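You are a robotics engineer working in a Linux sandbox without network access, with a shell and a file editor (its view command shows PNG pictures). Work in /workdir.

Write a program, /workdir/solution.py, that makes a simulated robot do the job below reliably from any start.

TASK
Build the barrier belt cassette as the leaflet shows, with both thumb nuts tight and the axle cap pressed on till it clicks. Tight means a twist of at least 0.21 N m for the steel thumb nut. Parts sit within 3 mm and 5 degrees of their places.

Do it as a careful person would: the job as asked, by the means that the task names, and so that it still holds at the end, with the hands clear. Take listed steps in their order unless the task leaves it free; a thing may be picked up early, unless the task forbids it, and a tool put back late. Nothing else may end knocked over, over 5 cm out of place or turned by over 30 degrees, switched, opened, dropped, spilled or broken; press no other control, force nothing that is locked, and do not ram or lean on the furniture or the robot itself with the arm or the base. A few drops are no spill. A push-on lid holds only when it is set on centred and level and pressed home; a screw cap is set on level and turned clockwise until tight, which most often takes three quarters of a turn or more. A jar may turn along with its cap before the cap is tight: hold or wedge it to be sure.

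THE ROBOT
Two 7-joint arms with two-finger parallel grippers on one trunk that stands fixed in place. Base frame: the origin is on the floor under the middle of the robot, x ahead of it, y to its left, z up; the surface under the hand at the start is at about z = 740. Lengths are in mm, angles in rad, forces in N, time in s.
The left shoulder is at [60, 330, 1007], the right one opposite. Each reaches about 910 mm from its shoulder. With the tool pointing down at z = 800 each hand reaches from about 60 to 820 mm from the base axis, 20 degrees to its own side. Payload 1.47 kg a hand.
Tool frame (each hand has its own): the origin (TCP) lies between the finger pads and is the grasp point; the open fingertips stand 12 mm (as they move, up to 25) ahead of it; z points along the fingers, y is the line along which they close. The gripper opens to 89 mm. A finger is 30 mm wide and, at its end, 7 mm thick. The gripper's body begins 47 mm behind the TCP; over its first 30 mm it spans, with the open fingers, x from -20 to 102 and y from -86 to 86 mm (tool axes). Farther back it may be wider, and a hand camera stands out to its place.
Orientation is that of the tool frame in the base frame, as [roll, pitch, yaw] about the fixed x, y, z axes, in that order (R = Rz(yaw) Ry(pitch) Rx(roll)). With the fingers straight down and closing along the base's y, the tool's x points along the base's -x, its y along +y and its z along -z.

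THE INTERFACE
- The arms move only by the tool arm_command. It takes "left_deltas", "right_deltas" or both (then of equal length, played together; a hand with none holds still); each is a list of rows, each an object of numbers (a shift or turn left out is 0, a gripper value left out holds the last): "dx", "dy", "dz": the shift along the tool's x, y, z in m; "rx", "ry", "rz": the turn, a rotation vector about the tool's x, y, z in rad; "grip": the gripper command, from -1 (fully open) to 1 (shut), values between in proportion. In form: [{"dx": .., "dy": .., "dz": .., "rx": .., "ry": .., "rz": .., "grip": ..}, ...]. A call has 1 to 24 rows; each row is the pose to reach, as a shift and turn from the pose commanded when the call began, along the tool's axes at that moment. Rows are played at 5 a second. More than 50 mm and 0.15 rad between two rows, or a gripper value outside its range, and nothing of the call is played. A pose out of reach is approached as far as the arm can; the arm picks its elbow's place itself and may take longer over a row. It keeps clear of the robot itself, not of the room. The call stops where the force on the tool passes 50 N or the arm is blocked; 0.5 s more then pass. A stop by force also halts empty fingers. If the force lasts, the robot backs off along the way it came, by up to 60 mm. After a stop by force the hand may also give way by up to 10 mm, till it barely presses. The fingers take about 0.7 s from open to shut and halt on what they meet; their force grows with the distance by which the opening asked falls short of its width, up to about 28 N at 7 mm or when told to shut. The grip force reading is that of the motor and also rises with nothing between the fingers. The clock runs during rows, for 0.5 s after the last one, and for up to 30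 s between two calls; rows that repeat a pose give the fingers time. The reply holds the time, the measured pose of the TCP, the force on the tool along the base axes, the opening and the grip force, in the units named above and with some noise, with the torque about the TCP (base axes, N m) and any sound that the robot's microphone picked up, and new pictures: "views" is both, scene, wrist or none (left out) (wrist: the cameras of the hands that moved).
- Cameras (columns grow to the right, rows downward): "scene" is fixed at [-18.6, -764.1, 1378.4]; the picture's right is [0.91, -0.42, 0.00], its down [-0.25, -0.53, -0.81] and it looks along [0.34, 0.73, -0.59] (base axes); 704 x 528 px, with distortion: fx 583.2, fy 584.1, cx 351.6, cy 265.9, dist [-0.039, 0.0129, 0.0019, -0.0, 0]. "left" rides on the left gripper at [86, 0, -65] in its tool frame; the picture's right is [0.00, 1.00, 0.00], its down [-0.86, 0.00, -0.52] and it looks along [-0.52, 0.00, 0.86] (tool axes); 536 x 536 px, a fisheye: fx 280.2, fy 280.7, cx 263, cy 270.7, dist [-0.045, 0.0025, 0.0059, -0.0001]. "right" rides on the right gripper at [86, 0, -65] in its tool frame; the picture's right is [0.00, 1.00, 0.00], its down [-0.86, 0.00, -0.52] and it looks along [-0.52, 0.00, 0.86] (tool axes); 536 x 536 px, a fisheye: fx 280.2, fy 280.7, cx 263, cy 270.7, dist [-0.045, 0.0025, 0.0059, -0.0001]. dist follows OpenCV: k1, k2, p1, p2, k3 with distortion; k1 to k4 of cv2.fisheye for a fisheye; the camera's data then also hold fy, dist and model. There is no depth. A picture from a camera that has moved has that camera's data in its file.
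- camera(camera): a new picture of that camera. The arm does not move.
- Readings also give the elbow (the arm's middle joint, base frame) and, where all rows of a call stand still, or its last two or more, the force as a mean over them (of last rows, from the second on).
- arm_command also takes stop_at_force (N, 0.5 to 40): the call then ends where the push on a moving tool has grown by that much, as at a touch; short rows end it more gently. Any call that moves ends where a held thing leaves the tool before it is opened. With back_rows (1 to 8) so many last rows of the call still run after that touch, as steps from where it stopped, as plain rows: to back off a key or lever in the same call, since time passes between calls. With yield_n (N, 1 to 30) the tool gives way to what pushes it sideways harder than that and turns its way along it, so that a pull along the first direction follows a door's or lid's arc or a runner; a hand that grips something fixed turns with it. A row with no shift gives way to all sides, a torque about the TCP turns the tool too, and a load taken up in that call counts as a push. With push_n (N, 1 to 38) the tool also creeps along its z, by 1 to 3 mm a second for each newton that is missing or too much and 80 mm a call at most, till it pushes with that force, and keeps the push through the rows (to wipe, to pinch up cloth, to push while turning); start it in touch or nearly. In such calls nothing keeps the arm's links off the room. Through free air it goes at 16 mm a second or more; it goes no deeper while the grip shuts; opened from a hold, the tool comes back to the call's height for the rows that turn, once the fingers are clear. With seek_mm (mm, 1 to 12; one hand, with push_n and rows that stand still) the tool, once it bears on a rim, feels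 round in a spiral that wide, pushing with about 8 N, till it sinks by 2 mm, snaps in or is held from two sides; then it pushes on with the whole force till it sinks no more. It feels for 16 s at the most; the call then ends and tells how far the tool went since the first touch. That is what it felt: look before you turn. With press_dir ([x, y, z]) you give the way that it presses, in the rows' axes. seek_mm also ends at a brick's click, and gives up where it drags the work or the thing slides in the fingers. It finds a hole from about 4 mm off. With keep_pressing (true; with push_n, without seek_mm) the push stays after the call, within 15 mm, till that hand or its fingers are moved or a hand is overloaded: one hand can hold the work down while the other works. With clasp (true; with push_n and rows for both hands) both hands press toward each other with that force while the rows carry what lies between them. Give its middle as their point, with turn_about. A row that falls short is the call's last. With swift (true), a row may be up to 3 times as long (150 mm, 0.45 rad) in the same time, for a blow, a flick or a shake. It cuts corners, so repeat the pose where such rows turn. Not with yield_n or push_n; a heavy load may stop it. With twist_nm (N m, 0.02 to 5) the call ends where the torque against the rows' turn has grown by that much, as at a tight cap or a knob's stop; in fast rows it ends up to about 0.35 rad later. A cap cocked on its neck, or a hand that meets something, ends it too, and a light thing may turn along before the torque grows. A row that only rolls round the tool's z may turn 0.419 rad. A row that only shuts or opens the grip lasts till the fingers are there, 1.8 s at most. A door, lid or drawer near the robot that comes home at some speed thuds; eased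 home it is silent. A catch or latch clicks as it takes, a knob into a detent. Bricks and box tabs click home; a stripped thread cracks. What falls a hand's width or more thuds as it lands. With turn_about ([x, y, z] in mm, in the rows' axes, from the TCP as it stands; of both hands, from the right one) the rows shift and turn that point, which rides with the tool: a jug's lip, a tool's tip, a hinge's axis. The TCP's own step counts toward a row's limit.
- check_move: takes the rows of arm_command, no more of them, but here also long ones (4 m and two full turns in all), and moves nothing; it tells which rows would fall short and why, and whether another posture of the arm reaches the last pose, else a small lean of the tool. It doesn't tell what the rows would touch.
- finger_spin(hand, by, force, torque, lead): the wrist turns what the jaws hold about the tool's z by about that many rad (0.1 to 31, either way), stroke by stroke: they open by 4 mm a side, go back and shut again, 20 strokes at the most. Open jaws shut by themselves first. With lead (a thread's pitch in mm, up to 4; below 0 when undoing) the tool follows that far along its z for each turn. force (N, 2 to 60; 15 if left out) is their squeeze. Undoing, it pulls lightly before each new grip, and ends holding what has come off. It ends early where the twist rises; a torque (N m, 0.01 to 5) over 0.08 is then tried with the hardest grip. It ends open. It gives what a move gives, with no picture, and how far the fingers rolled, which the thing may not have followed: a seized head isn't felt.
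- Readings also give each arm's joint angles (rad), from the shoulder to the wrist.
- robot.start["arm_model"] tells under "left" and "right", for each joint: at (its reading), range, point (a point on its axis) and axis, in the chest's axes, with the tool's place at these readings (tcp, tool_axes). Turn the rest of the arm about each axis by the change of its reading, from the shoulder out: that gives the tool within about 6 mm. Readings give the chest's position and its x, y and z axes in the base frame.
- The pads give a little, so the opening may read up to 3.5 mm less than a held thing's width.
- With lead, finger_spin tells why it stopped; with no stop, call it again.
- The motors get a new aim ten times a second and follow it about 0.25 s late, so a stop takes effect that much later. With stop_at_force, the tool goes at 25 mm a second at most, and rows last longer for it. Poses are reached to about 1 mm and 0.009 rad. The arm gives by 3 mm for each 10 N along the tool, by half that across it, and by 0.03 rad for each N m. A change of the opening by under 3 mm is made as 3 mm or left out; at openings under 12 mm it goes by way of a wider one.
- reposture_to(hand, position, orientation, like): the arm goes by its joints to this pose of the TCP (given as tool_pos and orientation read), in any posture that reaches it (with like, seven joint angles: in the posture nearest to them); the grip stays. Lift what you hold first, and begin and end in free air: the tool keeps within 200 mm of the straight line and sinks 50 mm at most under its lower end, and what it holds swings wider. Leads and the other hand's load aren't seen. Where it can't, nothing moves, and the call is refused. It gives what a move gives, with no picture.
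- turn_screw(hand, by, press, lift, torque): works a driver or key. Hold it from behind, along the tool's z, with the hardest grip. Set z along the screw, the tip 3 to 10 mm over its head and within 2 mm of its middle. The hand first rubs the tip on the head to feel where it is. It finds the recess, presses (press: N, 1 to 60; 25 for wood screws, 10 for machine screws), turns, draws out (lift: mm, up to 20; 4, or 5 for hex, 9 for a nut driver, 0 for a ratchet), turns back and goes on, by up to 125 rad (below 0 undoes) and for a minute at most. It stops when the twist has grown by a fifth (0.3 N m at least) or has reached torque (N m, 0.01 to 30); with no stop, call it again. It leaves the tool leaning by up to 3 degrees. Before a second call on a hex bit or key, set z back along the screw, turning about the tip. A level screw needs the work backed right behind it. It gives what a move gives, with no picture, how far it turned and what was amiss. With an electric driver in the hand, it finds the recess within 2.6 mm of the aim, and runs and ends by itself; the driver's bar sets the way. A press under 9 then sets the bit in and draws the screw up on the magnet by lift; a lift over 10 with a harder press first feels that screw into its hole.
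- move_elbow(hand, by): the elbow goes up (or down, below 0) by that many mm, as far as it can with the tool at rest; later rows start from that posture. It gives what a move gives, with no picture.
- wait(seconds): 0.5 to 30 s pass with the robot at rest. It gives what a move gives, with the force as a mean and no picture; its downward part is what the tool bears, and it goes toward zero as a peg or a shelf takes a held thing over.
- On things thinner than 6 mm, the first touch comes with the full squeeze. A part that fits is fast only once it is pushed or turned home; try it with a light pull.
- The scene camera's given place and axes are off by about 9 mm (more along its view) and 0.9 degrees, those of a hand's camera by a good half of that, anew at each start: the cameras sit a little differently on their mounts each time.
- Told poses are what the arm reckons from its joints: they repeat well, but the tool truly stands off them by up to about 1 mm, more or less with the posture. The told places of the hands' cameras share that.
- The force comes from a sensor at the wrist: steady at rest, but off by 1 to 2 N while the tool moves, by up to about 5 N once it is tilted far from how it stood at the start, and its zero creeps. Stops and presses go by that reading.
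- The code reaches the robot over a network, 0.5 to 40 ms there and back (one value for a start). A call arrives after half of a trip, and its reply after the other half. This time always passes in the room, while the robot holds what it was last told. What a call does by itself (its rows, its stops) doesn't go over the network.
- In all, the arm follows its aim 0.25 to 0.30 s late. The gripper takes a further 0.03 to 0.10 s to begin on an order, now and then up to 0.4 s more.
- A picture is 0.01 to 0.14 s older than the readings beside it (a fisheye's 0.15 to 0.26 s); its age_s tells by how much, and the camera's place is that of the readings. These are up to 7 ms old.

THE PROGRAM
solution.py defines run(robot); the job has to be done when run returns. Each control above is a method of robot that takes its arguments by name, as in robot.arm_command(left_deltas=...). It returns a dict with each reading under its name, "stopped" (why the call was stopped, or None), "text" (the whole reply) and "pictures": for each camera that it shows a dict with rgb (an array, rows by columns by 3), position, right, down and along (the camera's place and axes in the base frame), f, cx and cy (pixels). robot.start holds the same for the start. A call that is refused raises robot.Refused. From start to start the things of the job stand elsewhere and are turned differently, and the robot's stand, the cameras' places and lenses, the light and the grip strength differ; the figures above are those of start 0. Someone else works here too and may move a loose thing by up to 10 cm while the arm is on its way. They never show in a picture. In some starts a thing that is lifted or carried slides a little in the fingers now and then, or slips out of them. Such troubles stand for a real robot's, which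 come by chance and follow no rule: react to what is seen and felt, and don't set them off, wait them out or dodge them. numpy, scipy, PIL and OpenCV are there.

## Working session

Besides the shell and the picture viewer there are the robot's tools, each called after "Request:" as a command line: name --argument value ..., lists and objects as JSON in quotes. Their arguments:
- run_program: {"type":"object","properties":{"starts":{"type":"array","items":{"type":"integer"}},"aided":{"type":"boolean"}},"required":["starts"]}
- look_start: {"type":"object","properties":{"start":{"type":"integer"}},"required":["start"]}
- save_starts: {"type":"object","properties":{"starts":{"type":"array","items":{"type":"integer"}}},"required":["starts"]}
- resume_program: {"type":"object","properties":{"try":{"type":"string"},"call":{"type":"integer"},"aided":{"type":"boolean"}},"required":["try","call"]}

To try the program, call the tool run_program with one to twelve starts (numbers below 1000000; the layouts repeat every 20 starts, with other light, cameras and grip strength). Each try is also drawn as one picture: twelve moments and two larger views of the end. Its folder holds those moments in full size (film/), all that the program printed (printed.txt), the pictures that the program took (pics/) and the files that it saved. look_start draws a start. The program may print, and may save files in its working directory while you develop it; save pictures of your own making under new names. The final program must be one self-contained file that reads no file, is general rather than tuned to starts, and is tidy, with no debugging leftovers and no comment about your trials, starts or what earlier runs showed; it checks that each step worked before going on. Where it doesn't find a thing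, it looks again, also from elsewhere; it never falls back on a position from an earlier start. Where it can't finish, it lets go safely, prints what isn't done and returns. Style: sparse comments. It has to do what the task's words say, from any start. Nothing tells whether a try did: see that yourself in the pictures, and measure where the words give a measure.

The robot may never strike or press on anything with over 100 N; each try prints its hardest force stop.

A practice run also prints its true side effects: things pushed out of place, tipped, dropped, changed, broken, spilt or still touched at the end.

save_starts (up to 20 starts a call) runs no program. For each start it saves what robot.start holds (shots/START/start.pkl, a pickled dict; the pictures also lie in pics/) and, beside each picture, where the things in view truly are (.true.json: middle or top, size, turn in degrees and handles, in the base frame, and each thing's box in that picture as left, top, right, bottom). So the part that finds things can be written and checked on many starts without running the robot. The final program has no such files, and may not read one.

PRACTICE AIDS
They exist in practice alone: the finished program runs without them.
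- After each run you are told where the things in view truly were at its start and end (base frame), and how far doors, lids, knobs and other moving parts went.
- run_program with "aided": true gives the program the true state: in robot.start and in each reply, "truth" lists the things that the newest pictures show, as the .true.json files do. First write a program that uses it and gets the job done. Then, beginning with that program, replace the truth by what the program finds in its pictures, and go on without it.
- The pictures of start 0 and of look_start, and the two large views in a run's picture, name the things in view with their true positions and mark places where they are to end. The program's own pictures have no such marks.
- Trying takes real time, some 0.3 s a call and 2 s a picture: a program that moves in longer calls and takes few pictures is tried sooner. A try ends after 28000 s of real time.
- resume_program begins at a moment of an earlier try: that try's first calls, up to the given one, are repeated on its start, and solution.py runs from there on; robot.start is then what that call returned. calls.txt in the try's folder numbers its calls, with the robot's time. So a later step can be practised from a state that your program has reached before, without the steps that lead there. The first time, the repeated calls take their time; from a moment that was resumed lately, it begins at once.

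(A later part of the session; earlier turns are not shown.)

Request:
run_program --starts '[3,4,7,10,11,12,13,14,15,16]'

```text
start 3: the program ran to its end; ended at 249 s after 172 calls; force stops 2, the hardest at 91 N; side effects: bc bush1 is still touched; picture: runs/018_start3/film.png
truly, at the start (base frame, mm): cassette base middle [548.0, 37.0, 809.0], turned -170.0 degrees; nylon bush middle [422.0, -40.0, 747.0], turned -140.0 degrees; nylon bush middle [389.0, 38.0, 747.0], turned -169.0 degrees; spring drum middle [400.0, -194.0, 747.0], turned -57.0 degrees; red belt spool middle [671.0, -239.0, 765.0], turned -174.0 degrees; brake pad middle [380.0, -320.0, 747.0], turned -146.0 degrees; brake pad middle [482.0, -63.0, 747.0], turned -2.0 degrees; corner pillar middle [369.0, 215.0, 799.0], turned -88.0 degrees; corner pillar middle [371.0, 160.0, 799.0], turned -88.0 degrees; corner pillar middle [428.0, 217.0, 799.0], turned -88.0 degrees; corner pillar middle [431.0, 162.0, 799.0], turned -88.0 degrees; belt roller middle [373.0, 105.0, 796.0], turned -88.0 degrees; belt roller middle [433.0, 108.0, 796.0], turned -88.0 degrees; wall panel middle [555.0, -200.0, 798.0], turned 0.0 degrees; wall panel middle [555.0, -250.0, 798.0], turned 0.0 degrees; wall panel middle [555.0, -300.0, 798.0], turned 0.0 degrees
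truly, at the end (base frame, mm): cassette base middle [547.0, 37.0, 809.0], turned -170.0 degrees; nylon bush middle [422.0, -40.0, 747.0], turned -140.0 degrees; nylon bush middle [467.0, 22.0, 913.0], turned -45.0 degrees; spring drum middle [400.0, -194.0, 747.0], turned -57.0 degrees; red belt spool middle [671.0, -239.0, 765.0], turned -174.0 degrees; brake pad middle [523.0, 32.0, 759.0], turned 10.0 degrees; brake pad middle [572.0, 42.0, 759.0], turned 10.0 degrees; corner pillar middle [369.0, 215.0, 799.0], turned -88.0 degrees; corner pillar middle [371.0, 160.0, 799.0], turned -88.0 degrees; corner pillar middle [428.0, 217.0, 799.0], turned -88.0 degrees; corner pillar middle [431.0, 162.0, 799.0], turned -88.0 degrees; belt roller middle [373.0, 105.0, 796.0], turned -88.0 degrees; belt roller middle [433.0, 108.0, 796.0], turned -88.0 degrees; wall panel middle [555.0, -200.0, 798.0], turned 0.0 degrees; wall panel middle [555.0, -250.0, 798.0], turned 0.0 degrees; wall panel middle [555.0, -300.0, 798.0], turned 0.0 degrees
FAILED

start 4: the program ran to its end; ended at 237 s after 165 calls; force stops 0; side effects: none; picture: runs/018_start4/film.png
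truly, at the start (base frame, mm): cassette base middle [356.0, 41.0, 809.0], turned -88.0 degrees; nylon bush middle [471.0, -202.0, 747.0], turned 53.0 degrees; nylon bush middle [551.0, -28.0, 747.0], turned -161.0 degrees; spring drum middle [368.0, -141.0, 747.0], turned -120.0 degrees; red belt spool middle [477.0, 82.0, 765.0], turned 171.0 degrees; brake pad middle [261.0, -138.0, 747.0], turned 16.0 degrees; brake pad middle [212.0, -85.0, 747.0], turned -170.0 degrees; corner pillar middle [260.0, 267.0, 799.0], turned -88.0 degrees; corner pillar middle [261.0, 212.0, 799.0], turned -88.0 degrees; corner pillar middle [320.0, 269.0, 799.0], turned -88.0 degrees; corner pillar middle [321.0, 214.0, 799.0], turned -88.0 degrees; belt roller middle [263.0, 157.0, 796.0], turned -88.0 degrees; belt roller middle [323.0, 159.0, 796.0], turned -88.0 degrees; wall panel middle [353.0, -300.0, 798.0], turned 29.0 degrees; wall panel middle [377.0, -344.0, 798.0], turned 29.0 degrees; wall panel middle [401.0, -387.0, 798.0], turned 29.0 degrees
truly, at the end (base frame, mm): cassette base middle [356.0, 41.0, 809.0], turned -88.0 degrees; nylon bush middle [523.0, -153.0, 751.0], turned 104.0 degrees; nylon bush middle [458.0, -21.0, 751.0], turned -178.0 degrees; spring drum middle [368.0, -141.0, 747.0], turned -120.0 degrees; red belt spool middle [477.0, 82.0, 765.0], turned 171.0 degrees; brake pad middle [355.0, 66.0, 759.0], turned -88.0 degrees; brake pad middle [356.0, 16.0, 759.0], turned -88.0 degrees; corner pillar middle [260.0, 267.0, 799.0], turned -88.0 degrees; corner pillar middle [261.0, 212.0, 799.0], turned -88.0 degrees; corner pillar middle [320.0, 269.0, 799.0], turned -88.0 degrees; corner pillar middle [321.0, 214.0, 799.0], turned -88.0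 degrees; belt roller middle [263.0, 157.0, 796.0], turned -88.0 degrees; belt roller middle [323.0, 159.0, 796.0], turned -88.0 degrees; wall panel middle [353.0, -300.0, 798.0], turned 29.0 degrees; wall panel middle [377.0, -344.0, 798.0], turned 29.0 degrees; wall panel middle [401.0, -387.0, 798.0], turned 29.0 degrees
FAILED

start 7: the program ran to its end; ended at 185 s after 129 calls; force stops 0; side effects: bc bush0 is still touched; picture: runs/018_start7/film.png
truly, at the start (base frame, mm): cassette base middle [400.0, 108.0, 809.0], turned 88.0 degrees; nylon bush middle [455.0, -61.0, 747.0], turned 130.0 degrees; nylon bush middle [560.0, 45.0, 747.0], turned -22.0 degrees; spring drum middle [301.0, -126.0, 747.0], turned -105.0 degrees; red belt spool middle [573.0, 137.0, 765.0], turned -130.0 degrees; brake pad middle [521.0, -118.0, 747.0], turned -32.0 degrees; brake pad middle [544.0, -40.0, 747.0], turned 64.0 degrees; corner pillar middle [318.0, 336.0, 799.0], turned -98.0 degrees; corner pillar middle [310.0, 281.0, 799.0], turned -98.0 degrees; corner pillar middle [377.0, 327.0, 799.0], turned -98.0 degrees; corner pillar middle [370.0, 273.0, 799.0], turned -98.0 degrees; belt roller middle [303.0, 227.0, 796.0], turned -98.0 degrees; belt roller middle [362.0, 218.0, 796.0], turned -98.0 degrees; wall panel middle [490.0, -247.0, 798.0], turned 11.0 degrees; wall panel middle [500.0, -296.0, 798.0], turned 11.0 degrees; wall panel middle [510.0, -345.0, 798.0], turned 11.0 degrees
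truly, at the end (base frame, mm): cassette base middle [400.0, 108.0, 809.0], turned 88.0 degrees; nylon bush middle [344.0, 167.0, 913.0], turned 167.0 degrees; nylon bush middle [560.0, 45.0, 747.0], turned -22.0 degrees; spring drum middle [301.0, -126.0, 747.0], turned -105.0 degrees; red belt spool middle [573.0, 137.0, 765.0], turned -130.0 degrees; brake pad middle [399.0, 83.0, 759.0], turned -91.0 degrees; brake pad middle [400.0, 132.0, 759.0], turned 88.0 degrees; corner pillar middle [318.0, 336.0, 799.0], turned -98.0 degrees; corner pillar middle [310.0, 281.0, 799.0], turned -98.0 degrees; corner pillar middle [377.0, 327.0, 799.0], turned -98.0 degrees; corner pillar middle [370.0, 273.0, 799.0], turned -98.0 degrees; belt roller middle [303.0, 227.0, 796.0], turned -98.0 degrees; belt roller middle [362.0, 218.0, 796.0], turned -98.0 degrees; wall panel middle [490.0, -247.0, 798.0], turned 11.0 degrees; wall panel middle [500.0, -296.0, 798.0], turned 11.0 degrees; wall panel middle [510.0, -345.0, 798.0], turned 11.0 degrees
FAILED

start 10: the program ran to its end; ended at 194 s after 131 calls; force stops 0; side effects: bc bush1 is still touched; picture: runs/018_start10/film.png
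truly, at the start (base frame, mm): cassette base middle [388.0, 0.0, 809.0], turned -89.0 degrees; nylon bush middle [528.0, 57.0, 747.0], turned -3.0 degrees; nylon bush middle [503.0, 3.0, 747.0], turned -75.0 degrees; spring drum middle [251.0, 42.0, 747.0], turned 102.0 degrees; red belt spool middle [523.0, -148.0, 765.0], turned -79.0 degrees; brake pad middle [491.0, -67.0, 747.0], turned -74.0 degrees; brake pad middle [236.0, -286.0, 747.0], turned 31.0 degrees; corner pillar middle [249.0, 249.0, 799.0], turned -76.0 degrees; corner pillar middle [262.0, 196.0, 799.0], turned -76.0 degrees; corner pillar middle [307.0, 264.0, 799.0], turned -76.0 degrees; corner pillar middle [320.0, 211.0, 799.0], turned -76.0 degrees; belt roller middle [276.0, 143.0, 796.0], turned -76.0 degrees; belt roller middle [334.0, 157.0, 796.0], turned -76.0 degrees; wall panel middle [355.0, -310.0, 798.0], turned 23.0 degrees; wall panel middle [374.0, -356.0, 798.0], turned 23.0 degrees; wall panel middle [393.0, -402.0, 798.0], turned 23.0 degrees
truly, at the end (base frame, mm): cassette base middle [388.0, 0.0, 809.0], turned -89.0 degrees; nylon bush middle [528.0, 57.0, 747.0], turned -3.0 degrees; nylon bush middle [429.0, -69.0, 912.0], turned 111.0 degrees; spring drum middle [251.0, 42.0, 747.0], turned 102.0 degrees; red belt spool middle [523.0, -148.0, 765.0], turned -79.0 degrees; brake pad middle [389.0, -25.0, 759.0], turned -89.0 degrees; brake pad middle [387.0, 24.0, 759.0], turned 91.0 degrees; corner pillar middle [249.0, 249.0, 799.0], turned -76.0 degrees; corner pillar middle [262.0, 196.0, 799.0], turned -76.0 degrees; corner pillar middle [307.0, 264.0, 799.0], turned -76.0 degrees; corner pillar middle [320.0, 211.0, 799.0], turned -76.0 degrees; belt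 roller middle [276.0, 143.0, 796.0], turned -76.0 degrees; belt roller middle [334.0, 157.0, 796.0], turned -76.0 degrees; wall panel middle [355.0, -310.0, 798.0], turned 23.0 degrees; wall panel middle [374.0, -356.0, 798.0], turned 23.0 degrees; wall panel middle [393.0, -402.0, 798.0], turned 23.0 degrees
FAILED

start 11: the program ran to its end; ended at 209 s after 144 calls; force stops 0; side effects: bc bush0 is still touched; picture: runs/018_start11/film.png
truly, at the start (base frame, mm): cassette base middle [469.0, -107.0, 809.0], turned -150.0 degrees; nylon bush middle [455.0, -322.0, 747.0], turned -128.0 degrees; nylon bush middle [354.0, -221.0, 747.0], turned 97.0 degrees; spring drum middle [505.0, -467.0, 747.0], turned 155.0 degrees; red belt spool middle [650.0, -121.0, 765.0], turned -10.0 degrees; brake pad middle [661.0, -188.0, 747.0], turned -111.0 degrees; brake pad middle [332.0, -180.0, 747.0], turned 52.0 degrees; corner pillar middle [349.0, 186.0, 799.0], turned -73.0 degrees; corner pillar middle [365.0, 134.0, 799.0], turned -73.0 degrees; corner pillar middle [406.0, 203.0, 799.0], turned -73.0 degrees; corner pillar middle [422.0, 151.0, 799.0], turned -73.0 degrees; belt roller middle [380.0, 81.0, 796.0], turned -73.0 degrees; belt roller middle [438.0, 98.0, 796.0], turned -73.0 degrees; wall panel middle [583.0, -267.0, 798.0], turned -9.0 degrees; wall panel middle [575.0, -316.0, 798.0], turned -9.0 degrees; wall panel middle [567.0, -366.0, 798.0], turned -9.0 degrees
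truly, at the end (base frame, mm): cassette base middle [469.0, -107.0, 809.0], turned -150.0 degrees; nylon bush middle [400.0, -148.0, 912.0], turned 7.0 degrees; nylon bush middle [331.0, -145.0, 747.0], turned 89.0 degrees; spring drum middle [505.0, -467.0, 747.0], turned 155.0 degrees; red belt spool middle [650.0, -121.0, 765.0], turned -10.0 degrees; brake pad middle [490.0, -94.0, 759.0], turned 30.0 degrees; brake pad middle [448.0, -120.0, 759.0], turned 31.0 degrees; corner pillar middle [349.0, 186.0, 799.0], turned -73.0 degrees; corner pillar middle [365.0, 134.0, 799.0], turned -73.0 degrees; corner pillar middle [406.0, 203.0, 799.0], turned -73.0 degrees; corner pillar middle [422.0, 151.0, 799.0], turned -73.0 degrees; belt roller middle [380.0, 81.0, 796.0], turned -73.0 degrees; belt roller middle [438.0, 98.0, 796.0], turned -73.0 degrees; wall panel middle [583.0, -267.0, 798.0], turned -9.0 degrees; wall panel middle [575.0, -316.0, 798.0], turned -9.0 degrees; wall panel middle [567.0, -366.0, 798.0], turned -9.0 degrees
FAILED

start 12: the program ran to its end; ended at 322 s after 276 calls; force stops 0; side effects: bc pad1 is still touched; picture: runs/018_start12/film.png
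truly, at the start (base frame, mm): cassette base middle [449.0, -19.0, 809.0], turned -167.0 degrees; nylon bush middle [327.0, 93.0, 747.0], turned 157.0 degrees; nylon bush middle [677.0, -25.0, 747.0], turned -48.0 degrees; spring drum middle [547.0, -197.0, 747.0], turned -78.0 degrees; red belt spool middle [611.0, -294.0, 765.0], turned 15.0 degrees; brake pad middle [372.0, -403.0, 747.0], turned -63.0 degrees; brake pad middle [481.0, -124.0, 747.0], turned 177.0 degrees; corner pillar middle [400.0, 206.0, 799.0], turned -80.0 degrees; corner pillar middle [410.0, 152.0, 799.0], turned -80.0 degrees; corner pillar middle [459.0, 216.0, 799.0], turned -80.0 degrees; corner pillar middle [469.0, 162.0, 799.0], turned -80.0 degrees; belt roller middle [419.0, 98.0, 796.0], turned -80.0 degrees; belt roller middle [478.0, 108.0, 796.0], turned -80.0 degrees; wall panel middle [490.0, -315.0, 798.0], turned 1.0 degrees; wall panel middle [491.0, -365.0, 798.0], turned 1.0 degrees; wall panel middle [492.0, -415.0, 798.0], turned 1.0 degrees
truly, at the end (base frame, mm): cassette base middle [448.0, -19.0, 809.0], turned -167.0 degrees; nylon bush middle [327.0, 93.0, 747.0], turned 157.0 degrees; nylon bush middle [677.0, -25.0, 747.0], turned -48.0 degrees; spring drum middle [547.0, -197.0, 747.0], turned -78.0 degrees; red belt spool middle [611.0, -294.0, 765.0], turned 15.0 degrees; brake pad middle [424.0, -25.0, 759.0], turned 12.0 degrees; brake pad middle [471.0, -13.0, 912.0], turned 18.0 degrees; corner pillar middle [400.0, 206.0, 799.0], turned -80.0 degrees; corner pillar middle [410.0, 152.0, 799.0], turned -80.0 degrees; corner pillar middle [459.0, 216.0, 799.0], turned -80.0 degrees; corner pillar middle [469.0, 162.0, 799.0], turned -80.0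 degrees; belt roller middle [419.0, 98.0, 796.0], turned -80.0 degrees; belt roller middle [478.0, 108.0, 796.0], turned -80.0 degrees; wall panel middle [490.0, -315.0, 798.0], turned 1.0 degrees; wall panel middle [491.0, -365.0, 798.0], turned 1.0 degrees; wall panel middle [492.0, -415.0, 798.0], turned 1.0 degrees
FAILED

start 13: the program ran to its end; ended at 236 s after 178 calls; force stops 0; side effects: bc bush1 is still touched; picture: runs/018_start13/film.png
truly, at the start (base frame, mm): cassette base middle [413.0, -92.0, 809.0], turned 117.0 degrees; nylon bush middle [608.0, -113.0, 747.0], turned 178.0 degrees; nylon bush middle [537.0, 16.0, 747.0], turned -150.0 degrees; spring drum middle [396.0, -342.0, 747.0], turned -41.0 degrees; red belt spool middle [600.0, -201.0, 765.0], turned -67.0 degrees; brake pad middle [322.0, -223.0, 747.0], turned -14.0 degrees; brake pad middle [388.0, -203.0, 747.0], turned 52.0 degrees; corner pillar middle [363.0, 263.0, 799.0], turned -95.0 degrees; corner pillar middle [358.0, 208.0, 799.0], turned -95.0 degrees; corner pillar middle [423.0, 257.0, 799.0], turned -95.0 degrees; corner pillar middle [417.0, 202.0, 799.0], turned -95.0 degrees; belt roller middle [352.0, 153.0, 796.0], turned -95.0 degrees; belt roller middle [412.0, 148.0, 796.0], turned -95.0 degrees; wall panel middle [518.0, -350.0, 798.0], turned 4.0 degrees; wall panel middle [521.0, -400.0, 798.0], turned 4.0 degrees; wall panel middle [525.0, -450.0, 798.0], turned 4.0 degrees
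truly, at the end (base frame, mm): cassette base middle [413.0, -92.0, 809.0], turned 117.0 degrees; nylon bush middle [608.0, -113.0, 747.0], turned 178.0 degrees; nylon bush middle [377.0, -20.0, 913.0], turned -106.0 degrees; spring drum middle [396.0, -342.0, 747.0], turned -41.0 degrees; red belt spool middle [600.0, -201.0, 765.0], turned -67.0 degrees; brake pad middle [425.0, -114.0, 759.0], turned -63.0 degrees; brake pad middle [401.0, -70.0, 759.0], turned -63.0 degrees; corner pillar middle [363.0, 263.0, 799.0], turned -95.0 degrees; corner pillar middle [358.0, 208.0, 799.0], turned -95.0 degrees; corner pillar middle [423.0, 257.0, 799.0], turned -95.0 degrees; corner pillar middle [417.0, 202.0, 799.0], turned -95.0 degrees; belt roller middle [352.0, 153.0, 796.0], turned -95.0 degrees; belt roller middle [412.0, 148.0, 796.0], turned -95.0 degrees; wall panel middle [518.0, -350.0, 798.0], turned 4.0 degrees; wall panel middle [521.0, -400.0, 798.0], turned 4.0 degrees; wall panel middle [525.0, -450.0, 798.0], turned 4.0 degrees
FAILED

start 14: the program ran to its end; ended at 194 s after 130 calls; force stops 2, the hardest at 71 N; side effects: bc bush1 is still touched; picture: runs/018_start14/film.png
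truly, at the start (base frame, mm): cassette base middle [323.0, -75.0, 809.0], turned -171.0 degrees; nylon bush middle [566.0, -47.0, 747.0], turned -115.0 degrees; nylon bush middle [553.0, -294.0, 747.0], turned -6.0 degrees; spring drum middle [495.0, -86.0, 747.0], turned 128.0 degrees; red belt spool middle [325.0, -415.0, 765.0], turned -134.0 degrees; brake pad middle [323.0, -346.0, 747.0], turned 111.0 degrees; brake pad middle [293.0, -284.0, 747.0], turned -73.0 degrees; corner pillar middle [329.0, 179.0, 799.0], turned -97.0 degrees; corner pillar middle [323.0, 124.0, 799.0], turned -97.0 degrees; corner pillar middle [389.0, 171.0, 799.0], turned -97.0 degrees; corner pillar middle [382.0, 117.0, 799.0], turned -97.0 degrees; belt roller middle [316.0, 69.0, 796.0], turned -97.0 degrees; belt roller middle [376.0, 62.0, 796.0], turned -97.0 degrees; wall panel middle [517.0, -355.0, 798.0], turned 10.0 degrees; wall panel middle [526.0, -404.0, 798.0], turned 10.0 degrees; wall panel middle [535.0, -454.0, 798.0], turned 10.0 degrees
truly, at the end (base frame, mm): cassette base middle [322.0, -76.0, 809.0], turned -171.0 degrees; nylon bush middle [566.0, -47.0, 747.0], turned -115.0 degrees; nylon bush middle [249.0, -110.0, 913.0], turned -21.0 degrees; spring drum middle [495.0, -86.0, 747.0], turned 128.0 degrees; red belt spool middle [325.0, -415.0, 765.0], turned -134.0 degrees; brake pad middle [297.0, -80.0, 759.0], turned -171.0 degrees; brake pad middle [347.0, -72.0, 759.0], turned -171.0 degrees; corner pillar middle [329.0, 179.0, 799.0], turned -97.0 degrees; corner pillar middle [323.0, 124.0, 799.0], turned -97.0 degrees; corner pillar middle [389.0, 171.0, 799.0], turned -97.0 degrees; corner pillar middle [382.0, 117.0, 799.0],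 turned -97.0 degrees; belt roller middle [316.0, 69.0, 796.0], turned -97.0 degrees; belt roller middle [376.0, 62.0, 796.0], turned -97.0 degrees; wall panel middle [517.0, -355.0, 798.0], turned 10.0 degrees; wall panel middle [526.0, -404.0, 798.0], turned 10.0 degrees; wall panel middle [535.0, -454.0, 798.0], turned 10.0 degrees
FAILED

start 15: the program ran to its end; ended at 195 s after 129 calls; force stops 0; side effects: bc bush0 is still touched; picture: runs/018_start15/film.png
truly, at the start (base frame, mm): cassette base middle [483.0, -117.0, 809.0], turned 91.0 degrees; nylon bush middle [431.0, -230.0, 747.0], turned 7.0 degrees; nylon bush middle [337.0, -80.0, 747.0], turned 129.0 degrees; spring drum middle [438.0, -361.0, 747.0], turned -73.0 degrees; red belt spool middle [593.0, -195.0, 765.0], turned -170.0 degrees; brake pad middle [719.0, -379.0, 747.0], turned 153.0 degrees; brake pad middle [345.0, -359.0, 747.0], turned 32.0 degrees; corner pillar middle [358.0, 221.0, 799.0], turned -101.0 degrees; corner pillar middle [348.0, 167.0, 799.0], turned -101.0 degrees; corner pillar middle [417.0, 210.0, 799.0], turned -101.0 degrees; corner pillar middle [407.0, 156.0, 799.0], turned -101.0 degrees; belt roller middle [338.0, 113.0, 796.0], turned -101.0 degrees; belt roller middle [397.0, 102.0, 796.0], turned -101.0 degrees; wall panel middle [555.0, -284.0, 798.0], turned 0.0 degrees; wall panel middle [555.0, -334.0, 798.0], turned 0.0 degrees; wall panel middle [555.0, -384.0, 798.0], turned 0.0 degrees
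truly, at the end (base frame, mm): cassette base middle [483.0, -117.0, 809.0], turned 91.0 degrees; nylon bush middle [406.0, -99.0, 912.0], turned 61.0 degrees; nylon bush middle [337.0, -80.0, 747.0], turned 129.0 degrees; spring drum middle [438.0, -361.0, 747.0], turned -73.0 degrees; red belt spool middle [593.0, -195.0, 765.0], turned -170.0 degrees; brake pad middle [484.0, -142.0, 759.0], turned -87.0 degrees; brake pad middle [483.0, -92.0, 759.0], turned 88.0 degrees; corner pillar middle [358.0, 221.0, 799.0], turned -101.0 degrees; corner pillar middle [348.0, 167.0, 799.0], turned -101.0 degrees; corner pillar middle [417.0, 210.0, 799.0], turned -101.0 degrees; corner pillar middle [407.0, 156.0, 799.0], turned -101.0 degrees; belt roller middle [338.0, 113.0, 796.0], turned -101.0 degrees; belt roller middle [397.0, 102.0, 796.0], turned -101.0 degrees; wall panel middle [555.0, -284.0, 798.0], turned 0.0 degrees; wall panel middle [555.0, -334.0, 798.0], turned 0.0 degrees; wall panel middle [555.0, -384.0, 798.0], turned 0.0 degrees
FAILED

start 16: the program ran to its end; ended at 236 s after 175 calls; force stops 2, the hardest at 101 N; side effects: bc bush1 is still touched; picture: runs/018_start16/film.png
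truly, at the start (base frame, mm): cassette base middle [380.0, -125.0, 809.0], turned -103.0 degrees; nylon bush middle [247.0, -323.0, 747.0], turned 11.0 degrees; nylon bush middle [522.0, -65.0, 747.0], turned 20.0 degrees; spring drum middle [505.0, -276.0, 747.0], turned -70.0 degrees; red belt spool middle [256.0, -516.0, 765.0], turned 147.0 degrees; brake pad middle [259.0, -425.0, 747.0], turned 120.0 degrees; brake pad middle [400.0, -517.0, 747.0], turned 25.0 degrees; corner pillar middle [266.0, 198.0, 799.0], turned -72.0 degrees; corner pillar middle [283.0, 146.0, 799.0], turned -72.0 degrees; corner pillar middle [323.0, 217.0, 799.0], turned -72.0 degrees; corner pillar middle [340.0, 164.0, 799.0], turned -72.0 degrees; belt roller middle [299.0, 94.0, 796.0], turned -72.0 degrees; belt roller middle [356.0, 112.0, 796.0], turned -72.0 degrees; wall panel middle [367.0, -254.0, 798.0], turned -8.0 degrees; wall panel middle [360.0, -303.0, 798.0], turned -8.0 degrees; wall panel middle [354.0, -353.0, 798.0], turned -8.0 degrees
truly, at the end (base frame, mm): cassette base middle [380.0, -125.0, 809.0], turned -103.0 degrees; nylon bush middle [247.0, -323.0, 747.0], turned 11.0 degrees; nylon bush middle [422.0, -194.0, 912.0], turned -140.0 degrees; spring drum middle [505.0, -276.0, 747.0], turned -70.0 degrees; red belt spool middle [258.0, -518.0, 765.0], turned 147.0 degrees; brake pad middle [385.0, -101.0, 759.0], turned 77.0 degrees; brake pad middle [374.0, -150.0, 759.0], turned -102.0 degrees; corner pillar middle [266.0, 198.0, 799.0], turned -72.0 degrees; corner pillar middle [283.0, 146.0, 799.0], turned -72.0 degrees; corner pillar middle [323.0, 217.0, 799.0], turned -72.0 degrees; corner pillar middle [340.0, 164.0, 799.0],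 turned -72.0 degrees; belt roller middle [299.0, 94.0, 796.0], turned -72.0 degrees; belt roller middle [356.0, 112.0, 796.0], turned -72.0 degrees; wall panel middle [367.0, -254.0, 798.0], turned -8.0 degrees; wall panel middle [360.0, -303.0, 798.0], turned -8.0 degrees; wall panel middle [354.0, -353.0, 798.0], turned -8.0 degrees
FAILED
```

```bash
cd /workdir && tail -3 runs/018_start7/log.txt; for s in 3 14 16; do ./lg 018_start$s 260 | grep -v "follow\|base (" | head -24; done
```

```text
         ^^^^^^^^^^^^^^^^^^^
ValueError: too many values to unpack (expected 3)

== runs/018_start3
[27] calibrated right [ 2.26  1.01 -4.7  -0.47  0.47 -0.85] (547.5 37.1 0.0 @-169.6) 0.68
[51] calibrated left [ 1.96  0.78 -5.55  0.08 -0.84 -1.04] (546.4 35.9 0.0 @-169.9) 0.70
[51]   rating 165.00 clearance 50.00
[51] 0 pad [25.  0.] right (380.3 -320.8 0.0 @32.5) rolls [ 62. 184.] 78.50
[62]   gripped 23.20 [-0.2  0.   0.4]
[67]   held [ 0.18 -0.4   0.    0.   -0.02 -0.37] [0.38]
[73]   seat [ 0.1   0.16 -0.13  0.05  0.1   0.08] [0.73]
[74]   tap 0 0 1.20 [ 0.62 -0.39  1.65] hover [ 0.22 -0.09 -0.06] -0.02 F [ 1.78 -1.59  0.42] T [ 0.1   0.08 -0.03]
[75]   tap 0 0 2.40 [ 0.54 -0.46  1.55] hover [ 0.22 -0.09 -0.06] -0.02 F [ 1.64 -2.18 -0.5 ] T [ 0.06  0.06 -0.02]
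[76]   tap 0 0 3.60 [ 0.33 -0.52  0.25] hover [ 0.22 -0.09 -0.06] -0.02 F [ 1.45 -2.39 -0.73] T [ 0.05  0.1  -0.02]
[83]   seated (-0.4 -0.1 -1.4 @-0.5) 0.72 1.00
[83]   rating 126.22 clearance -1.16
[83] 1 pad [-25.   0.] right (482.1 -63.3 0.0 @172.6) rolls [288. 302.] 134.30
[92]   TROUBLE the fingers met something (484.8 -64.3 52.5 @-37.4) 32.80 [-2.2 -1.1  1.7]
[100]   looked over [('drum', array([ 400., -194.]), 2.2), ('panel', array([ 555., -200.]), 2.2), ('pad', array([483., -63.]), 2.0), ('cap', array([587., -65.]), 1.5), ('roller', array([374., 104.]), 1.3), ('bush', array([423., -41.]), 1.3), ('roller', array([
[100]   rating 85.64 clearance -8.96
[100] 1 pad [-25.   0.] right (482.9 -62.7 0.0 @-2.4) rolls [112. 302.] 154.70
[105]     > arm_command stopped in row 5 (right hand): the force on the tool passed its limit at 80 N (the readings are from after the stop)
[105]   TROUBLE the way to it is blocked (480.0 -59.9 85.2 @144.5) 33.50 [-0.7 -0.7  0.3]
[113]   looked over [('drum', array([ 400., -194.]), 2.2), ('panel', array([ 555., -200.]), 2.2), ('pad', array([483., -62.]), 1.9), ('cap', array([587., -64.]), 1.6), ('bush', array([390.,  37.]), 1.3), ('bush', array([423., -40.]), 1.3), ('roller', array([37
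[113]   rating 60.59 clearance -8.99
[113] 1 pad [-25.   0.] left (482.8 -62.4 0.0 @-5.6) rolls [184.   7.] 167.50
[119]     > arm_command stopped in row 5 (left hand): the force on the tool passed its limit at 91 N (the readings are from after the stop)
== runs/018_start14
[2]     > reposture_to stopped (left hand): the force on the tool passed its limit at 65 N (the readings are from after the stop)
[27] calibrated right [-2.35  2.79 -6.36  0.31  0.36  0.76] (324.1 -75.8 0.0 @-171.4) 0.72
[51] calibrated left [-1.11  2.01 -1.32 -0.38  0.75  1.03] (323.2 -76.6 0.0 @-171.2) 0.73
[51]   rating 165.00 clearance 36.11
[51] 0 pad [-25.   0.] right (294.8 -285.1 0.0 @-73.4) rolls [ 62. 295.] 75.20
[53]     > reposture_to stopped (left hand): the force on the tool passed its limit at 71 N (the readings are from after the stop)
[62]   gripped 23.10 [-0.3 -0.7  1. ]
[68]   held [-0.01  0.3   0.01 -0.   -0.04  0.44] [0.35]
[74]   seat [-0.01  0.18  0.72 -0.13  0.19  0.11] [0.75]
[75]   tap 0 0 1.20 [0.33 0.12 1.87] hover [-0.42 -0.02 -0.17] 0.06 F [0.29 0.95 0.19] T [-0.04 -0.08 -0.01]
[76]   tap 0 0 2.40 [0.36 0.17 0.76] hover [-0.42 -0.02 -0.17] 0.06 F [-0.    0.69  0.64] T [-0.08 -0.06 -0.02]
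[77]   tap 0 0 3.60 [0.67 0.08 0.06] hover [-0.42 -0.02 -0.17] 0.06 F [ 3.35 -0.07  0.36] T [-0.11 -0.64  0.13]
[84]   seated (0.2 0.1 -1.5 @0.1) 0.73 1.00
[84]   rating 136.73 clearance 14.14
[84] 1 pad [25.  0.] right (324.4 -346.9 0.0 @109.4) rolls [145. 175.] 134.20
[94]   gripped 23.10 [-0.2 -0.1  1.1]
[99]   held [-0.08  0.06  0.01  0.01 -0.03  0.48] [0.31]
[105]   seat [ 0.91 -0.51 -0.26 -0.13  0.13  0.07] [0.74]
[106]   tap 0 0 1.20 [ 0.09 -0.52  2.32] hover [ 0.14  0.06 -0.29] -0.04 F [0.66 0.59 0.1 ] T [-0.01  0.11  0.  ]
[107]   tap 0 0 2.40 [-0.31 -0.14  0.11] hover [ 0.14  0.06 -0.29] -0.04 F [0.3  0.4  0.04] T [0.02 0.07 0.  ]
[108]   tap 0 0 3.60 [-0.14  0.13 -0.39] hover [ 0.14  0.06 -0.29] -0.04 F [ 0.51 -0.   -0.82] T [ 0.01  0.05 -0.01]
[115]   seated (0.1 -0.4 -0.4 @0.7) 0.72 1.00
[115]   rating 93.69 clearance 12.07
== runs/018_start16
[2]     > reposture_to stopped (left hand): the force on the tool passed its limit at 101 N (the readings are from after the stop)
[27] calibrated right [-0.74 -2.1  10.86  1.03  0.15 -0.61] (380.5 -124.6 0.0 @-103.3) 0.75
[51] calibrated left [-0.03  1.67 -3.12  0.27  0.76 -0.02] (381.0 -123.7 0.0 @-103.1) 0.76
[51]   rating 165.00 clearance 50.00
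[51] 0 pad [25.  0.] right (399.2 -516.6 0.0 @24.4) rolls [ 85. 260.] 74.80
[53]     > reposture_to stopped (left hand): the force on the tool passed its limit at 60 N (the readings are from after the stop)
[62]   gripped 23.10 [ 0.1 -0.1  0.7]
[68]   held [-0.23 -0.49  0.01  0.02 -0.   -0.3 ] [0.29]
[74]   seat [ 0.13 -0.01  0.4   0.16  0.13 -0.05] [0.72]
[75]   tap 0 0 1.20 [-0.38  0.2   2.87] hover [-0.28 -0.27  0.26] 0.03 F [-0.25 -2.07 -4.66] T [ 0.04  0.02 -0.  ]
[78]   seat [ 0.12  0.06 -0.01  0.14  0.09  0.04] [0.72]
[79]   tap 0 0 1.20 [0.68 0.22 3.44] hover [-0.25  0.04  0.15] 0.03 F [ 1.65 -1.28 -4.32] T [-0.02  0.08 -0.01]
[82]   seat [-0.06 -0.11  0.12  0.11  0.05  0.02] [0.73]
[83]   tap 0.60 0 1.20 [0.51 0.85 3.41] hover [-0.2  -0.24  0.38] 0.02 F [ 0.61 -1.93 -6.33] T [0.06 0.03 0.  ]
[86]   seat [ 0.12  0.19 -0.18  0.19  0.1  -0.  ] [0.67]
[87]   tap -0.60 0 1.20 [-0.17 -0.07  2.69] hover [-0.44 -0.34  0.13] 0.06 F [ 0.96 -1.96 -4.63] T [ 0.05 -0.03  0.03]
[90]   seat [-0.14 -0.19  0.08  0.2   0.11 -0.01] [0.71]
[91]   tap 0 0.60 1.20 [0.43 1.03 3.5 ] hover [-0.26 -0.28  0.17] 0.03 F [ 1.08 -1.78 -5.54] T [ 0.03  0.03 -0.01]
[94]   seat [ 0.06 -0.01 -0.03  0.08  0.05 -0.02] [0.7]
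[95]   tap 0 -0.60 1.20 [-0.2  -0.74  2.66] hover [-0.41 -0.12  0.13] 0.06 F [ 0.02 -0.62 -1.91] T [-0.01 -0.08 -0.01]
[96]   tap 0 -0.60 2.40 [-0.23 -0.68  2.66] hover [-0.41 -0.12  0.13] 0.06 F [-0.59 -3.38 -7.  ] T [ 0.03 -0.13  0.01]
[99]   seat [-0.16 -0.09 -0.01  0.13  0.05  0.03] [0.75]
[100]   tap 1.20 0 1.20 [1.06 1.16 3.64] hover [-0.39 -0.12  0.03] 0.06 F [-0.01 -1.52 -4.84] T [ 0.04 -0.02 -0.  ]
```

```bash
cd /workdir && ./lg 018_start4 200 | tail -24; ./lg 018_start12 200 | grep -v "follow\|base (" | tail -50
```

```text
[119]   seated (0.2 0.3 0.0 @-0.0) 0.64 1.00
[119]   rating 88.69 clearance 30.18
[119] 2 bush [0. 0.] right (470.5 -201.4 0.0 @90.0) rolls [ 73. 220.] 179.90
[125]   follow (470.7 -202.1 0.0 @90.0) 0.97 1.00
[128]   follow (470.8 -202.3 0.1 @90.0) 0.91 1.00
[130]   gripped 22.90 [ 0.1 -0.3 -0.2]
[133]     > arm_command heard: thud stopped in row 7 (right hand): the held thing left the tool
[133]   trouble it did not get to the cassette (441.8 -161.4 195.6 @134.0) 0.00 [0.64 0.34 0.8 ]
[135]   TROUBLE it did not get to the cassette (442.0 -161.5 195.8 @133.9) 0.00 [ 0.4 -0.6 -0.6]
[143]   base (356.2 39.8 0.1 @-88.0) 0.72 (356.2 39.7 -0.0 @-88.0) 0.74
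[143]   looked over [('panel', array([ 377., -344.]), 3.0), ('drum', array([ 368., -141.]), 2.2), ('cap', array([449., -97.]), 1.9), ('bush', array([550., -28.]), 1.3), ('panel', array([ 353., -300.])
[143]   rating 79.80 clearance 6.10
[143] 2 bush [0. 0.] right (550.4 -27.8 0.0 @-30.0) rolls [298. 236.] 207.60
[147]   follow (550.7 -27.9 -0.0 @-30.0) 1.00 1.00
[150]   follow (550.4 -27.8 0.1 @-30.0) 0.91 1.00
[152]   gripped 23.90 [ 0.2 -0.2 -0.2]
[155]     > arm_command heard: thud stopped in row 6 (right hand): the held thing left the tool
[155]   trouble it did not get to the cassette (427.2 -34.8 194.8 @-67.4) 0.00 [-0.26  0.1   0.4 ]
[157]   TROUBLE it did not get to the cassette (427.1 -34.8 195.1 @-67.3) 0.00 [ 0.1  0.  -0.4]
[165]   base (355.7 40.6 -0.1 @-88.3) 0.82 (355.6 40.6 -0.1 @-88.3) 0.84
[165]   looked over [('drum', array([ 368., -141.]), 2.2), ('spool', array([477.,  82.]), 2.0), ('cap', array([449., -96.]), 1.9)]
[165] Traceback (most recent call last):
ValueError: max() iterable argument is empty

[180]   seat [ 0.05  0.11 -0.11 -0.08  0.21  0.02] [0.75]
[181]   tap 0 0.60 1.20 [0.14 0.51 3.03] hover [-0.17 -0.15  0.07] 0.04 F [ 1.66 -1.51 -2.52] T [0.07 0.   0.03]
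[184]   seat [-0.23 -0.25 -0.07 -0.06  0.21 -0.03] [0.69]
[185]   tap 0 -0.60 1.20 [-0.53 -0.71  2.88] hover [0.11 0.05 0.13] -0.01 F [ 1.22  0.35 -1.51] T [ 0.06 -0.02  0.01]
[186]   tap 0 -0.60 2.40 [-0.47 -0.72  2.77] hover [0.11 0.05 0.13] -0.01 F [ 2.04 -1.02 -4.68] T [ 0.12 -0.01  0.03]
[189]   seat [ 0.33  0.    0.07 -0.09  0.17 -0.01] [0.72]
[190]   tap 1.20 0 1.20 [ 0.43 -0.08  2.93] hover [-1.7  -0.46 -2.03] 0.17 F [-0.21  0.58 -2.76] T [0.06 0.04 0.02]
[193]   seat [-0.21  0.1   0.01 -0.07  0.19 -0.03] [0.7]
[194]   tap -1.20 0 1.20 [-0.86  0.71  3.44] hover [0.   0.26 0.62] -0.00 F [ 2.99 -0.71 -3.46] T [ 0.03 -0.1   0.05]
[197]   seat [ 0.28 -0.08 -0.09 -0.09  0.18  0.02] [0.74]
[198]   tap 0.64 0.64 1.20 [ 0.15 -0.03  2.81] hover [-0.01  0.4   0.33] 0.02 F [ 0.42 -1.25 -2.93] T [-0.01 -0.01 -0.  ]
[201]   seat [-0.35 -0.19  0.07 -0.11  0.21 -0.04] [0.72]
[202]   tap -0.64 0.64 1.20 [-0.84  1.16  3.36] hover [ 0.41  0.49 -0.01] -0.04 F [ 1.33  0.46 -1.77] T [ 0.02 -0.01 -0.01]
[203]   tap -0.64 0.64 2.40 [-0.91  1.04  3.36] hover [ 0.41  0.49 -0.01] -0.04 F [ 1.8   1.33 -3.37] T [ 0.06 -0.14  0.  ]
[206]   seat [ 0.11  0.19 -0.16 -0.05  0.16  0.03] [0.71]
[207]   tap -0.64 -0.64 1.20 [-0.88 -0.74  3.38] hover [-0.11  0.12  0.3 ] 0.03 F [ 1.08  0.32 -3.57] T [ 0.06 -0.02  0.01]
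[210]   seat [-0.12  0.14  0.17 -0.08  0.25 -0.02] [0.71]
[211]   tap 0.64 -0.64 1.20 [0.64 0.1  2.54] hover [-1.    1.31 -0.82] 0.06 F [ 1.38 -0.68 -1.42] T [-0.09 -0.02  0.  ]
[212]   tap 0.64 -0.64 2.40 [ 0.57 -0.02  2.53] hover [-1.    1.31 -0.82] 0.06 F [ 2.04 -0.28 -3.32] T [-0.1  -0.03  0.04]
[212]   trouble it does not go in (475.2 -14.5 49.2 @-20.5) 23.20 [ 1.55  0.86 -4.37]
[219]   held [ 0.09 -0.07  0.01 -0.01 -0.01  0.23] [0.39]
[225]   seat [ 0.08  0.28  0.3  -0.11  0.24 -0.01] [0.74]
[226]   tap 0 0 1.20 [-0.52 -0.63  3.07] hover [-0.06  0.13 -0.  ] 0.00 F [ 1.56 -0.88 -3.12] T [0.07 0.02 0.02]
[229]   seat [-0.1   0.11 -0.06 -0.05  0.18 -0.01] [0.7]
[230]   tap 0 0 1.20 [0.14 0.36 3.16] hover [ 0.05  0.1  -0.09] -0.01 F [ 1.16 -0.47 -2.25] T [0.01 0.07 0.  ]
[233]   seat [ 0.03 -0.14 -0.05 -0.1   0.27  0.04] [0.69]
[234]   tap 0.60 0 1.20 [ 0.8  -0.16  2.78] hover [-0.19  0.16  0.18] 0.02 F [ 0.42 -1.02 -3.02] T [ 0.04 -0.   -0.  ]
[237]   seat [ 0.21  0.09 -0.15 -0.05  0.15 -0.02] [0.7]
[238]   tap -0.60 0 1.20 [-0.66 -0.63  3.14] hover [ 0.19  0.47 -0.05] -0.03 F [ 1.2  -0.57 -2.76] T [-0.    0.03  0.01]
[241]   seat [-0.23 -0.    0.23 -0.09  0.23 -0.  ] [0.72]
[242]   tap 0 0.60 1.20 [-0.19  1.62  3.2 ] hover [ 0.35 -0.09 -0.35] -0.06 F [ 0.42 -0.44 -3.1 ] T [-0.02  0.1   0.  ]
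[245]   seat [ 0.11 -0.28 -0.14 -0.08  0.2   0.03] [0.69]
[246]   tap 0 -0.60 1.20 [ 0.23 -0.31  2.76] hover [0.13 0.14 0.23] -0.03 F [ 0.87  0.08 -2.58] T [-0.03  0.03  0.03]
[249]   seat [-0.03  0.26  0.15 -0.12  0.31 -0.06] [0.69]
[250]   tap 1.20 0 1.20 [ 0.58 -0.18  2.18] hover [-1.52  1.   -0.33] 0.09 F [-0.7   0.7  -2.11] T [0.23 0.24 0.05]
[253]   seat [ 0.02 -0.06 -0.13 -0.04  0.18  0.01] [0.7]
[254]   tap -1.20 0 1.20 [-1.09  0.12  3.11] hover [-0.04  0.13 -0.1 ] 0.01 F [ 0.49 -0.97 -2.69] T [-0.01  0.01 -0.  ]
[257]   seat [-0.08  0.06 -0.08 -0.11  0.24  0.02] [0.73]
[258]   tap 0.64 0.64 1.20 [0.71 1.11 3.42] hover [ 0.12  0.2  -0.28] -0.01 F [ 0.56 -0.75 -2.58] T [-0.02 -0.02 -0.02]
[261]   seat [ 0.06  0.04  0.23 -0.08  0.24 -0.02] [0.73]
[262]   tap -0.64 0.64 1.20 [-0.56  0.85  3.06] hover [0.1  0.28 0.03] -0.01 F [ 0.86 -1.05 -3.15] T [ 0.02 -0.03  0.01]
[265]   seat [ 0.1   0.07 -0.31 -0.04  0.14  0.  ] [0.7]
[266]   tap -0.64 -0.64 1.20 [-0.13 -0.62  2.88] hover [-0.06  0.22  0.2 ] 0.01 F [ 2.15 -0.47 -2.99] T [ 0.05 -0.01  0.03]
[269]   seat [-0.1  -0.29  0.21 -0.09  0.23  0.01] [0.69]
[270]   tap 0.64 -0.64 1.20 [ 0.21 -0.51  2.56] hover [-0.1   0.18 -0.31] 0.00 F [-0.1   0.26 -2.14] T [-0.01  0.03  0.01]
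[270]   trouble it does not go in (475.3 -14.7 49.2 @-20.4) 23.20 [ 0.33  0.44 -2.36]
[274]   TROUBLE it does not go in (474.5 -14.9 199.2 @-20.4) 23.20 [-0.4  0.2  0. ]
[276] Traceback (most recent call last):
<run_path>.Failed: it does not go in
```

View /workdir/runs/018_start16/film.png

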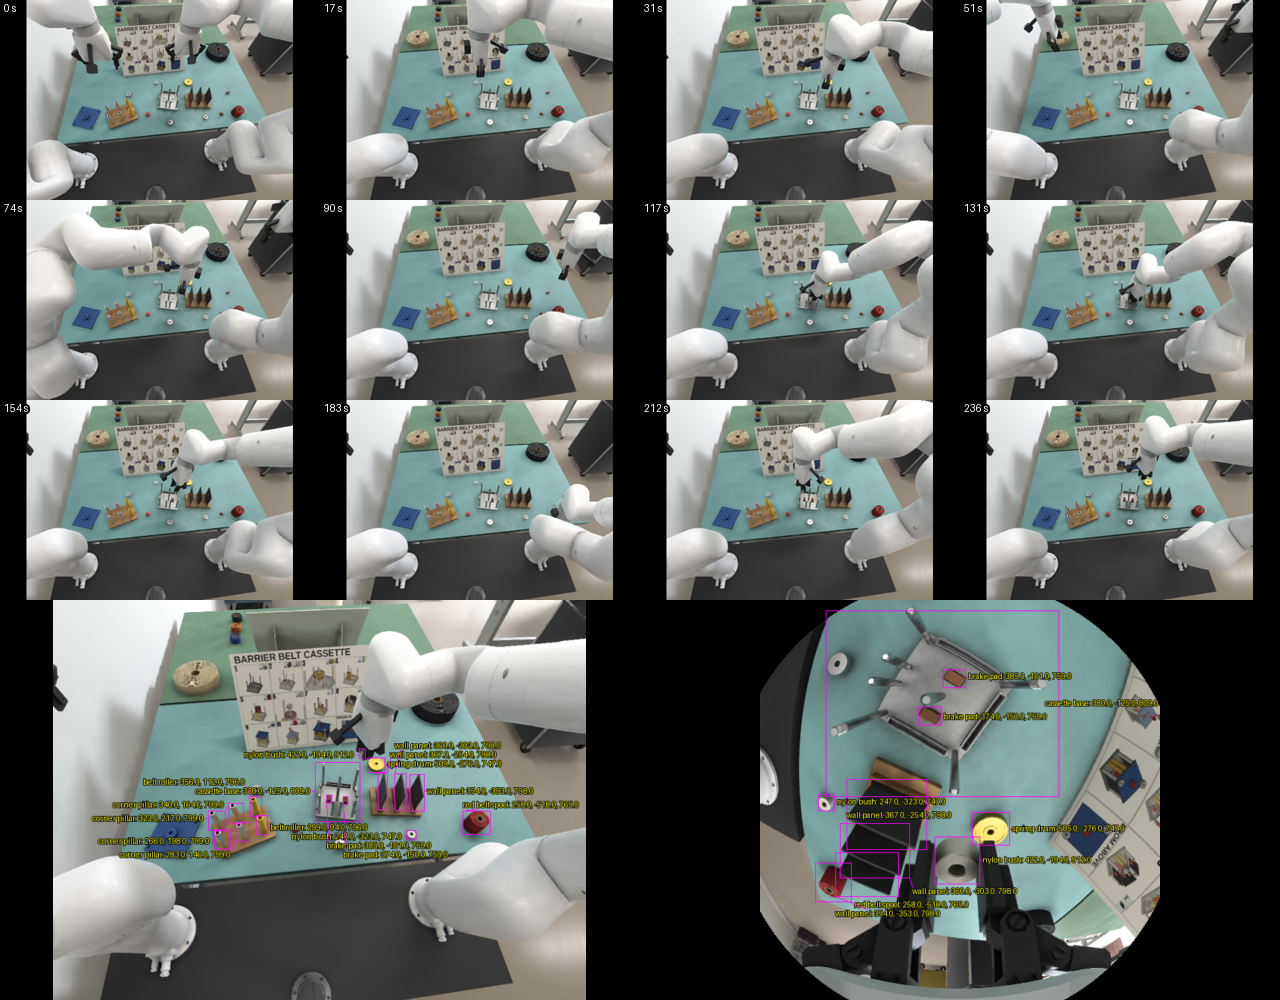

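```bash
cd /workdir && head -4 runs/018_start16/trace.txt; sed -n 52,54p runs/018_start16/trace.txt;  head -3 runs/018_start14/trace.txt; sed -n 52,54p runs/018_start14/trace.txt; ls runs/018_start16 runs/018_start16/film; cat runs/018_start16/printed.txt; ls shots | head -30
```

```text
1 right reposture_to t3.0 [ 390.1 -530.4  399.8] gap 88.9 F [0.2 0.1 0.1] T [-0.02  0.02  0.  ] [-0.53 -0.28 -0.02  1.83 -0.    1.59 -0.54]
2 left reposture_to t5.5 [411.4 471.4 395.9] gap 88.9 F [-0.3 -2.   0.8] T [ 0.17 -0.05 -0.04] [-0.28 -0.31 -0.08  1.87 -0.03  1.58 -0.82]
3 right reposture_to t8.4 [ 380.3 -383.7  310.1] gap 88.9 F [ 0.2 -0.1 -0.2] T [0.   0.02 0.  ] [-0.18 -0.53  0.01  2.29  0.01  1.38  1.4 ]
4 right arm_command t9.2 [ 380.  -383.6  310.5] gap 88.9 F [0.  0.1 0. ] T [-0.01  0.    0.  ] [-0.18 -0.53  0.01  2.29  0.01  1.38  1.4 ]
52 left arm_command t83.4 [ 352.5 -184.6  259.9] gap 88.9 F [0.2 0.1 0.2] T [-0.01  0.04 -0.01] [ 0.93  0.41  0.16  1.4  -0.06  1.33  2.23]
53 left reposture_to t86.9 [434.9 468.  390.3] gap 87.8 F [ 1.3 -5.4 -1.4] T [ 0.23  0.15 -0.08] [-0.38 -0.24  0.05  1.82 -0.05  1.57 -0.36]
54 right reposture_to t90.4 [ 400.5 -512.6  210.1] gap 88.9 F [-0.1  0.2  0.5] T [ 0.01 -0.04 -0.01] [-0.4  -0.27  0.01  2.38 -0.23  1.03  1.89]
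1 right reposture_to t2.9 [ 390.2 -530.6  400.2] gap 88.9 F [ 0.  -0.1  0.7] T [ 0.01 -0.01 -0.01] [-0.52 -0.28 -0.02  1.83 -0.01  1.59 -0.54]
2 left reposture_to t5.8 [422.5 472.5 393.6] gap 88.9 F [-1.3 -5.6  2.3] T [ 0.51 -0.14 -0.05] [-0.4  -0.28  0.06  1.85 -0.06  1.57 -0.69]
3 right reposture_to t8.7 [ 380.4 -384.2  309.6] gap 88.9 F [-0.5  0.   0.5] T [ 0.   -0.07  0.01] [-0.18 -0.53  0.01  2.29  0.01  1.38  1.4 ]
52 left arm_command t83.8 [ 294.  -134.1  260.2] gap 84.0 F [-0.3  0.1 -0.2] T [-0.01 -0.05 -0.02] [ 0.7   0.16  0.43  1.76 -0.07  1.23  2.25]
53 left reposture_to t87.4 [424.4 469.2 387. ] gap 82.1 F [-1.3 -5.9  0.4] T [ 0.51 -0.14  0.03] [-0.43 -0.27  0.08  1.86 -0.04  1.56 -0.4 ]
54 right reposture_to t90.9 [ 297.3 -281.6  210.1] gap 88.9 F [ 0.  -0.9  0.3] T [ 0.13 -0.01 -0.01] [-0.15 -0.77  0.39  2.67  0.14  1.3   1.94]
runs/018_start16:
calls.txt
film
film.png
log.txt
pics
printed.txt
solution.py
state00.pkl
state01.pkl
state02.pkl
trace.txt
views.txt

runs/018_start16/film:
00_0s.png
01_17s.png
02_31s.png
03_51s.png
04_74s.png
05_90s.png
06_117s.png
07_131s.png
08_154s.png
09_183s.png
10_212s.png
11_236s.png
FAILED
0
1
10
11
12
13
14
15
16
17
18
19
2
3
4
5
6
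7
8
9
```

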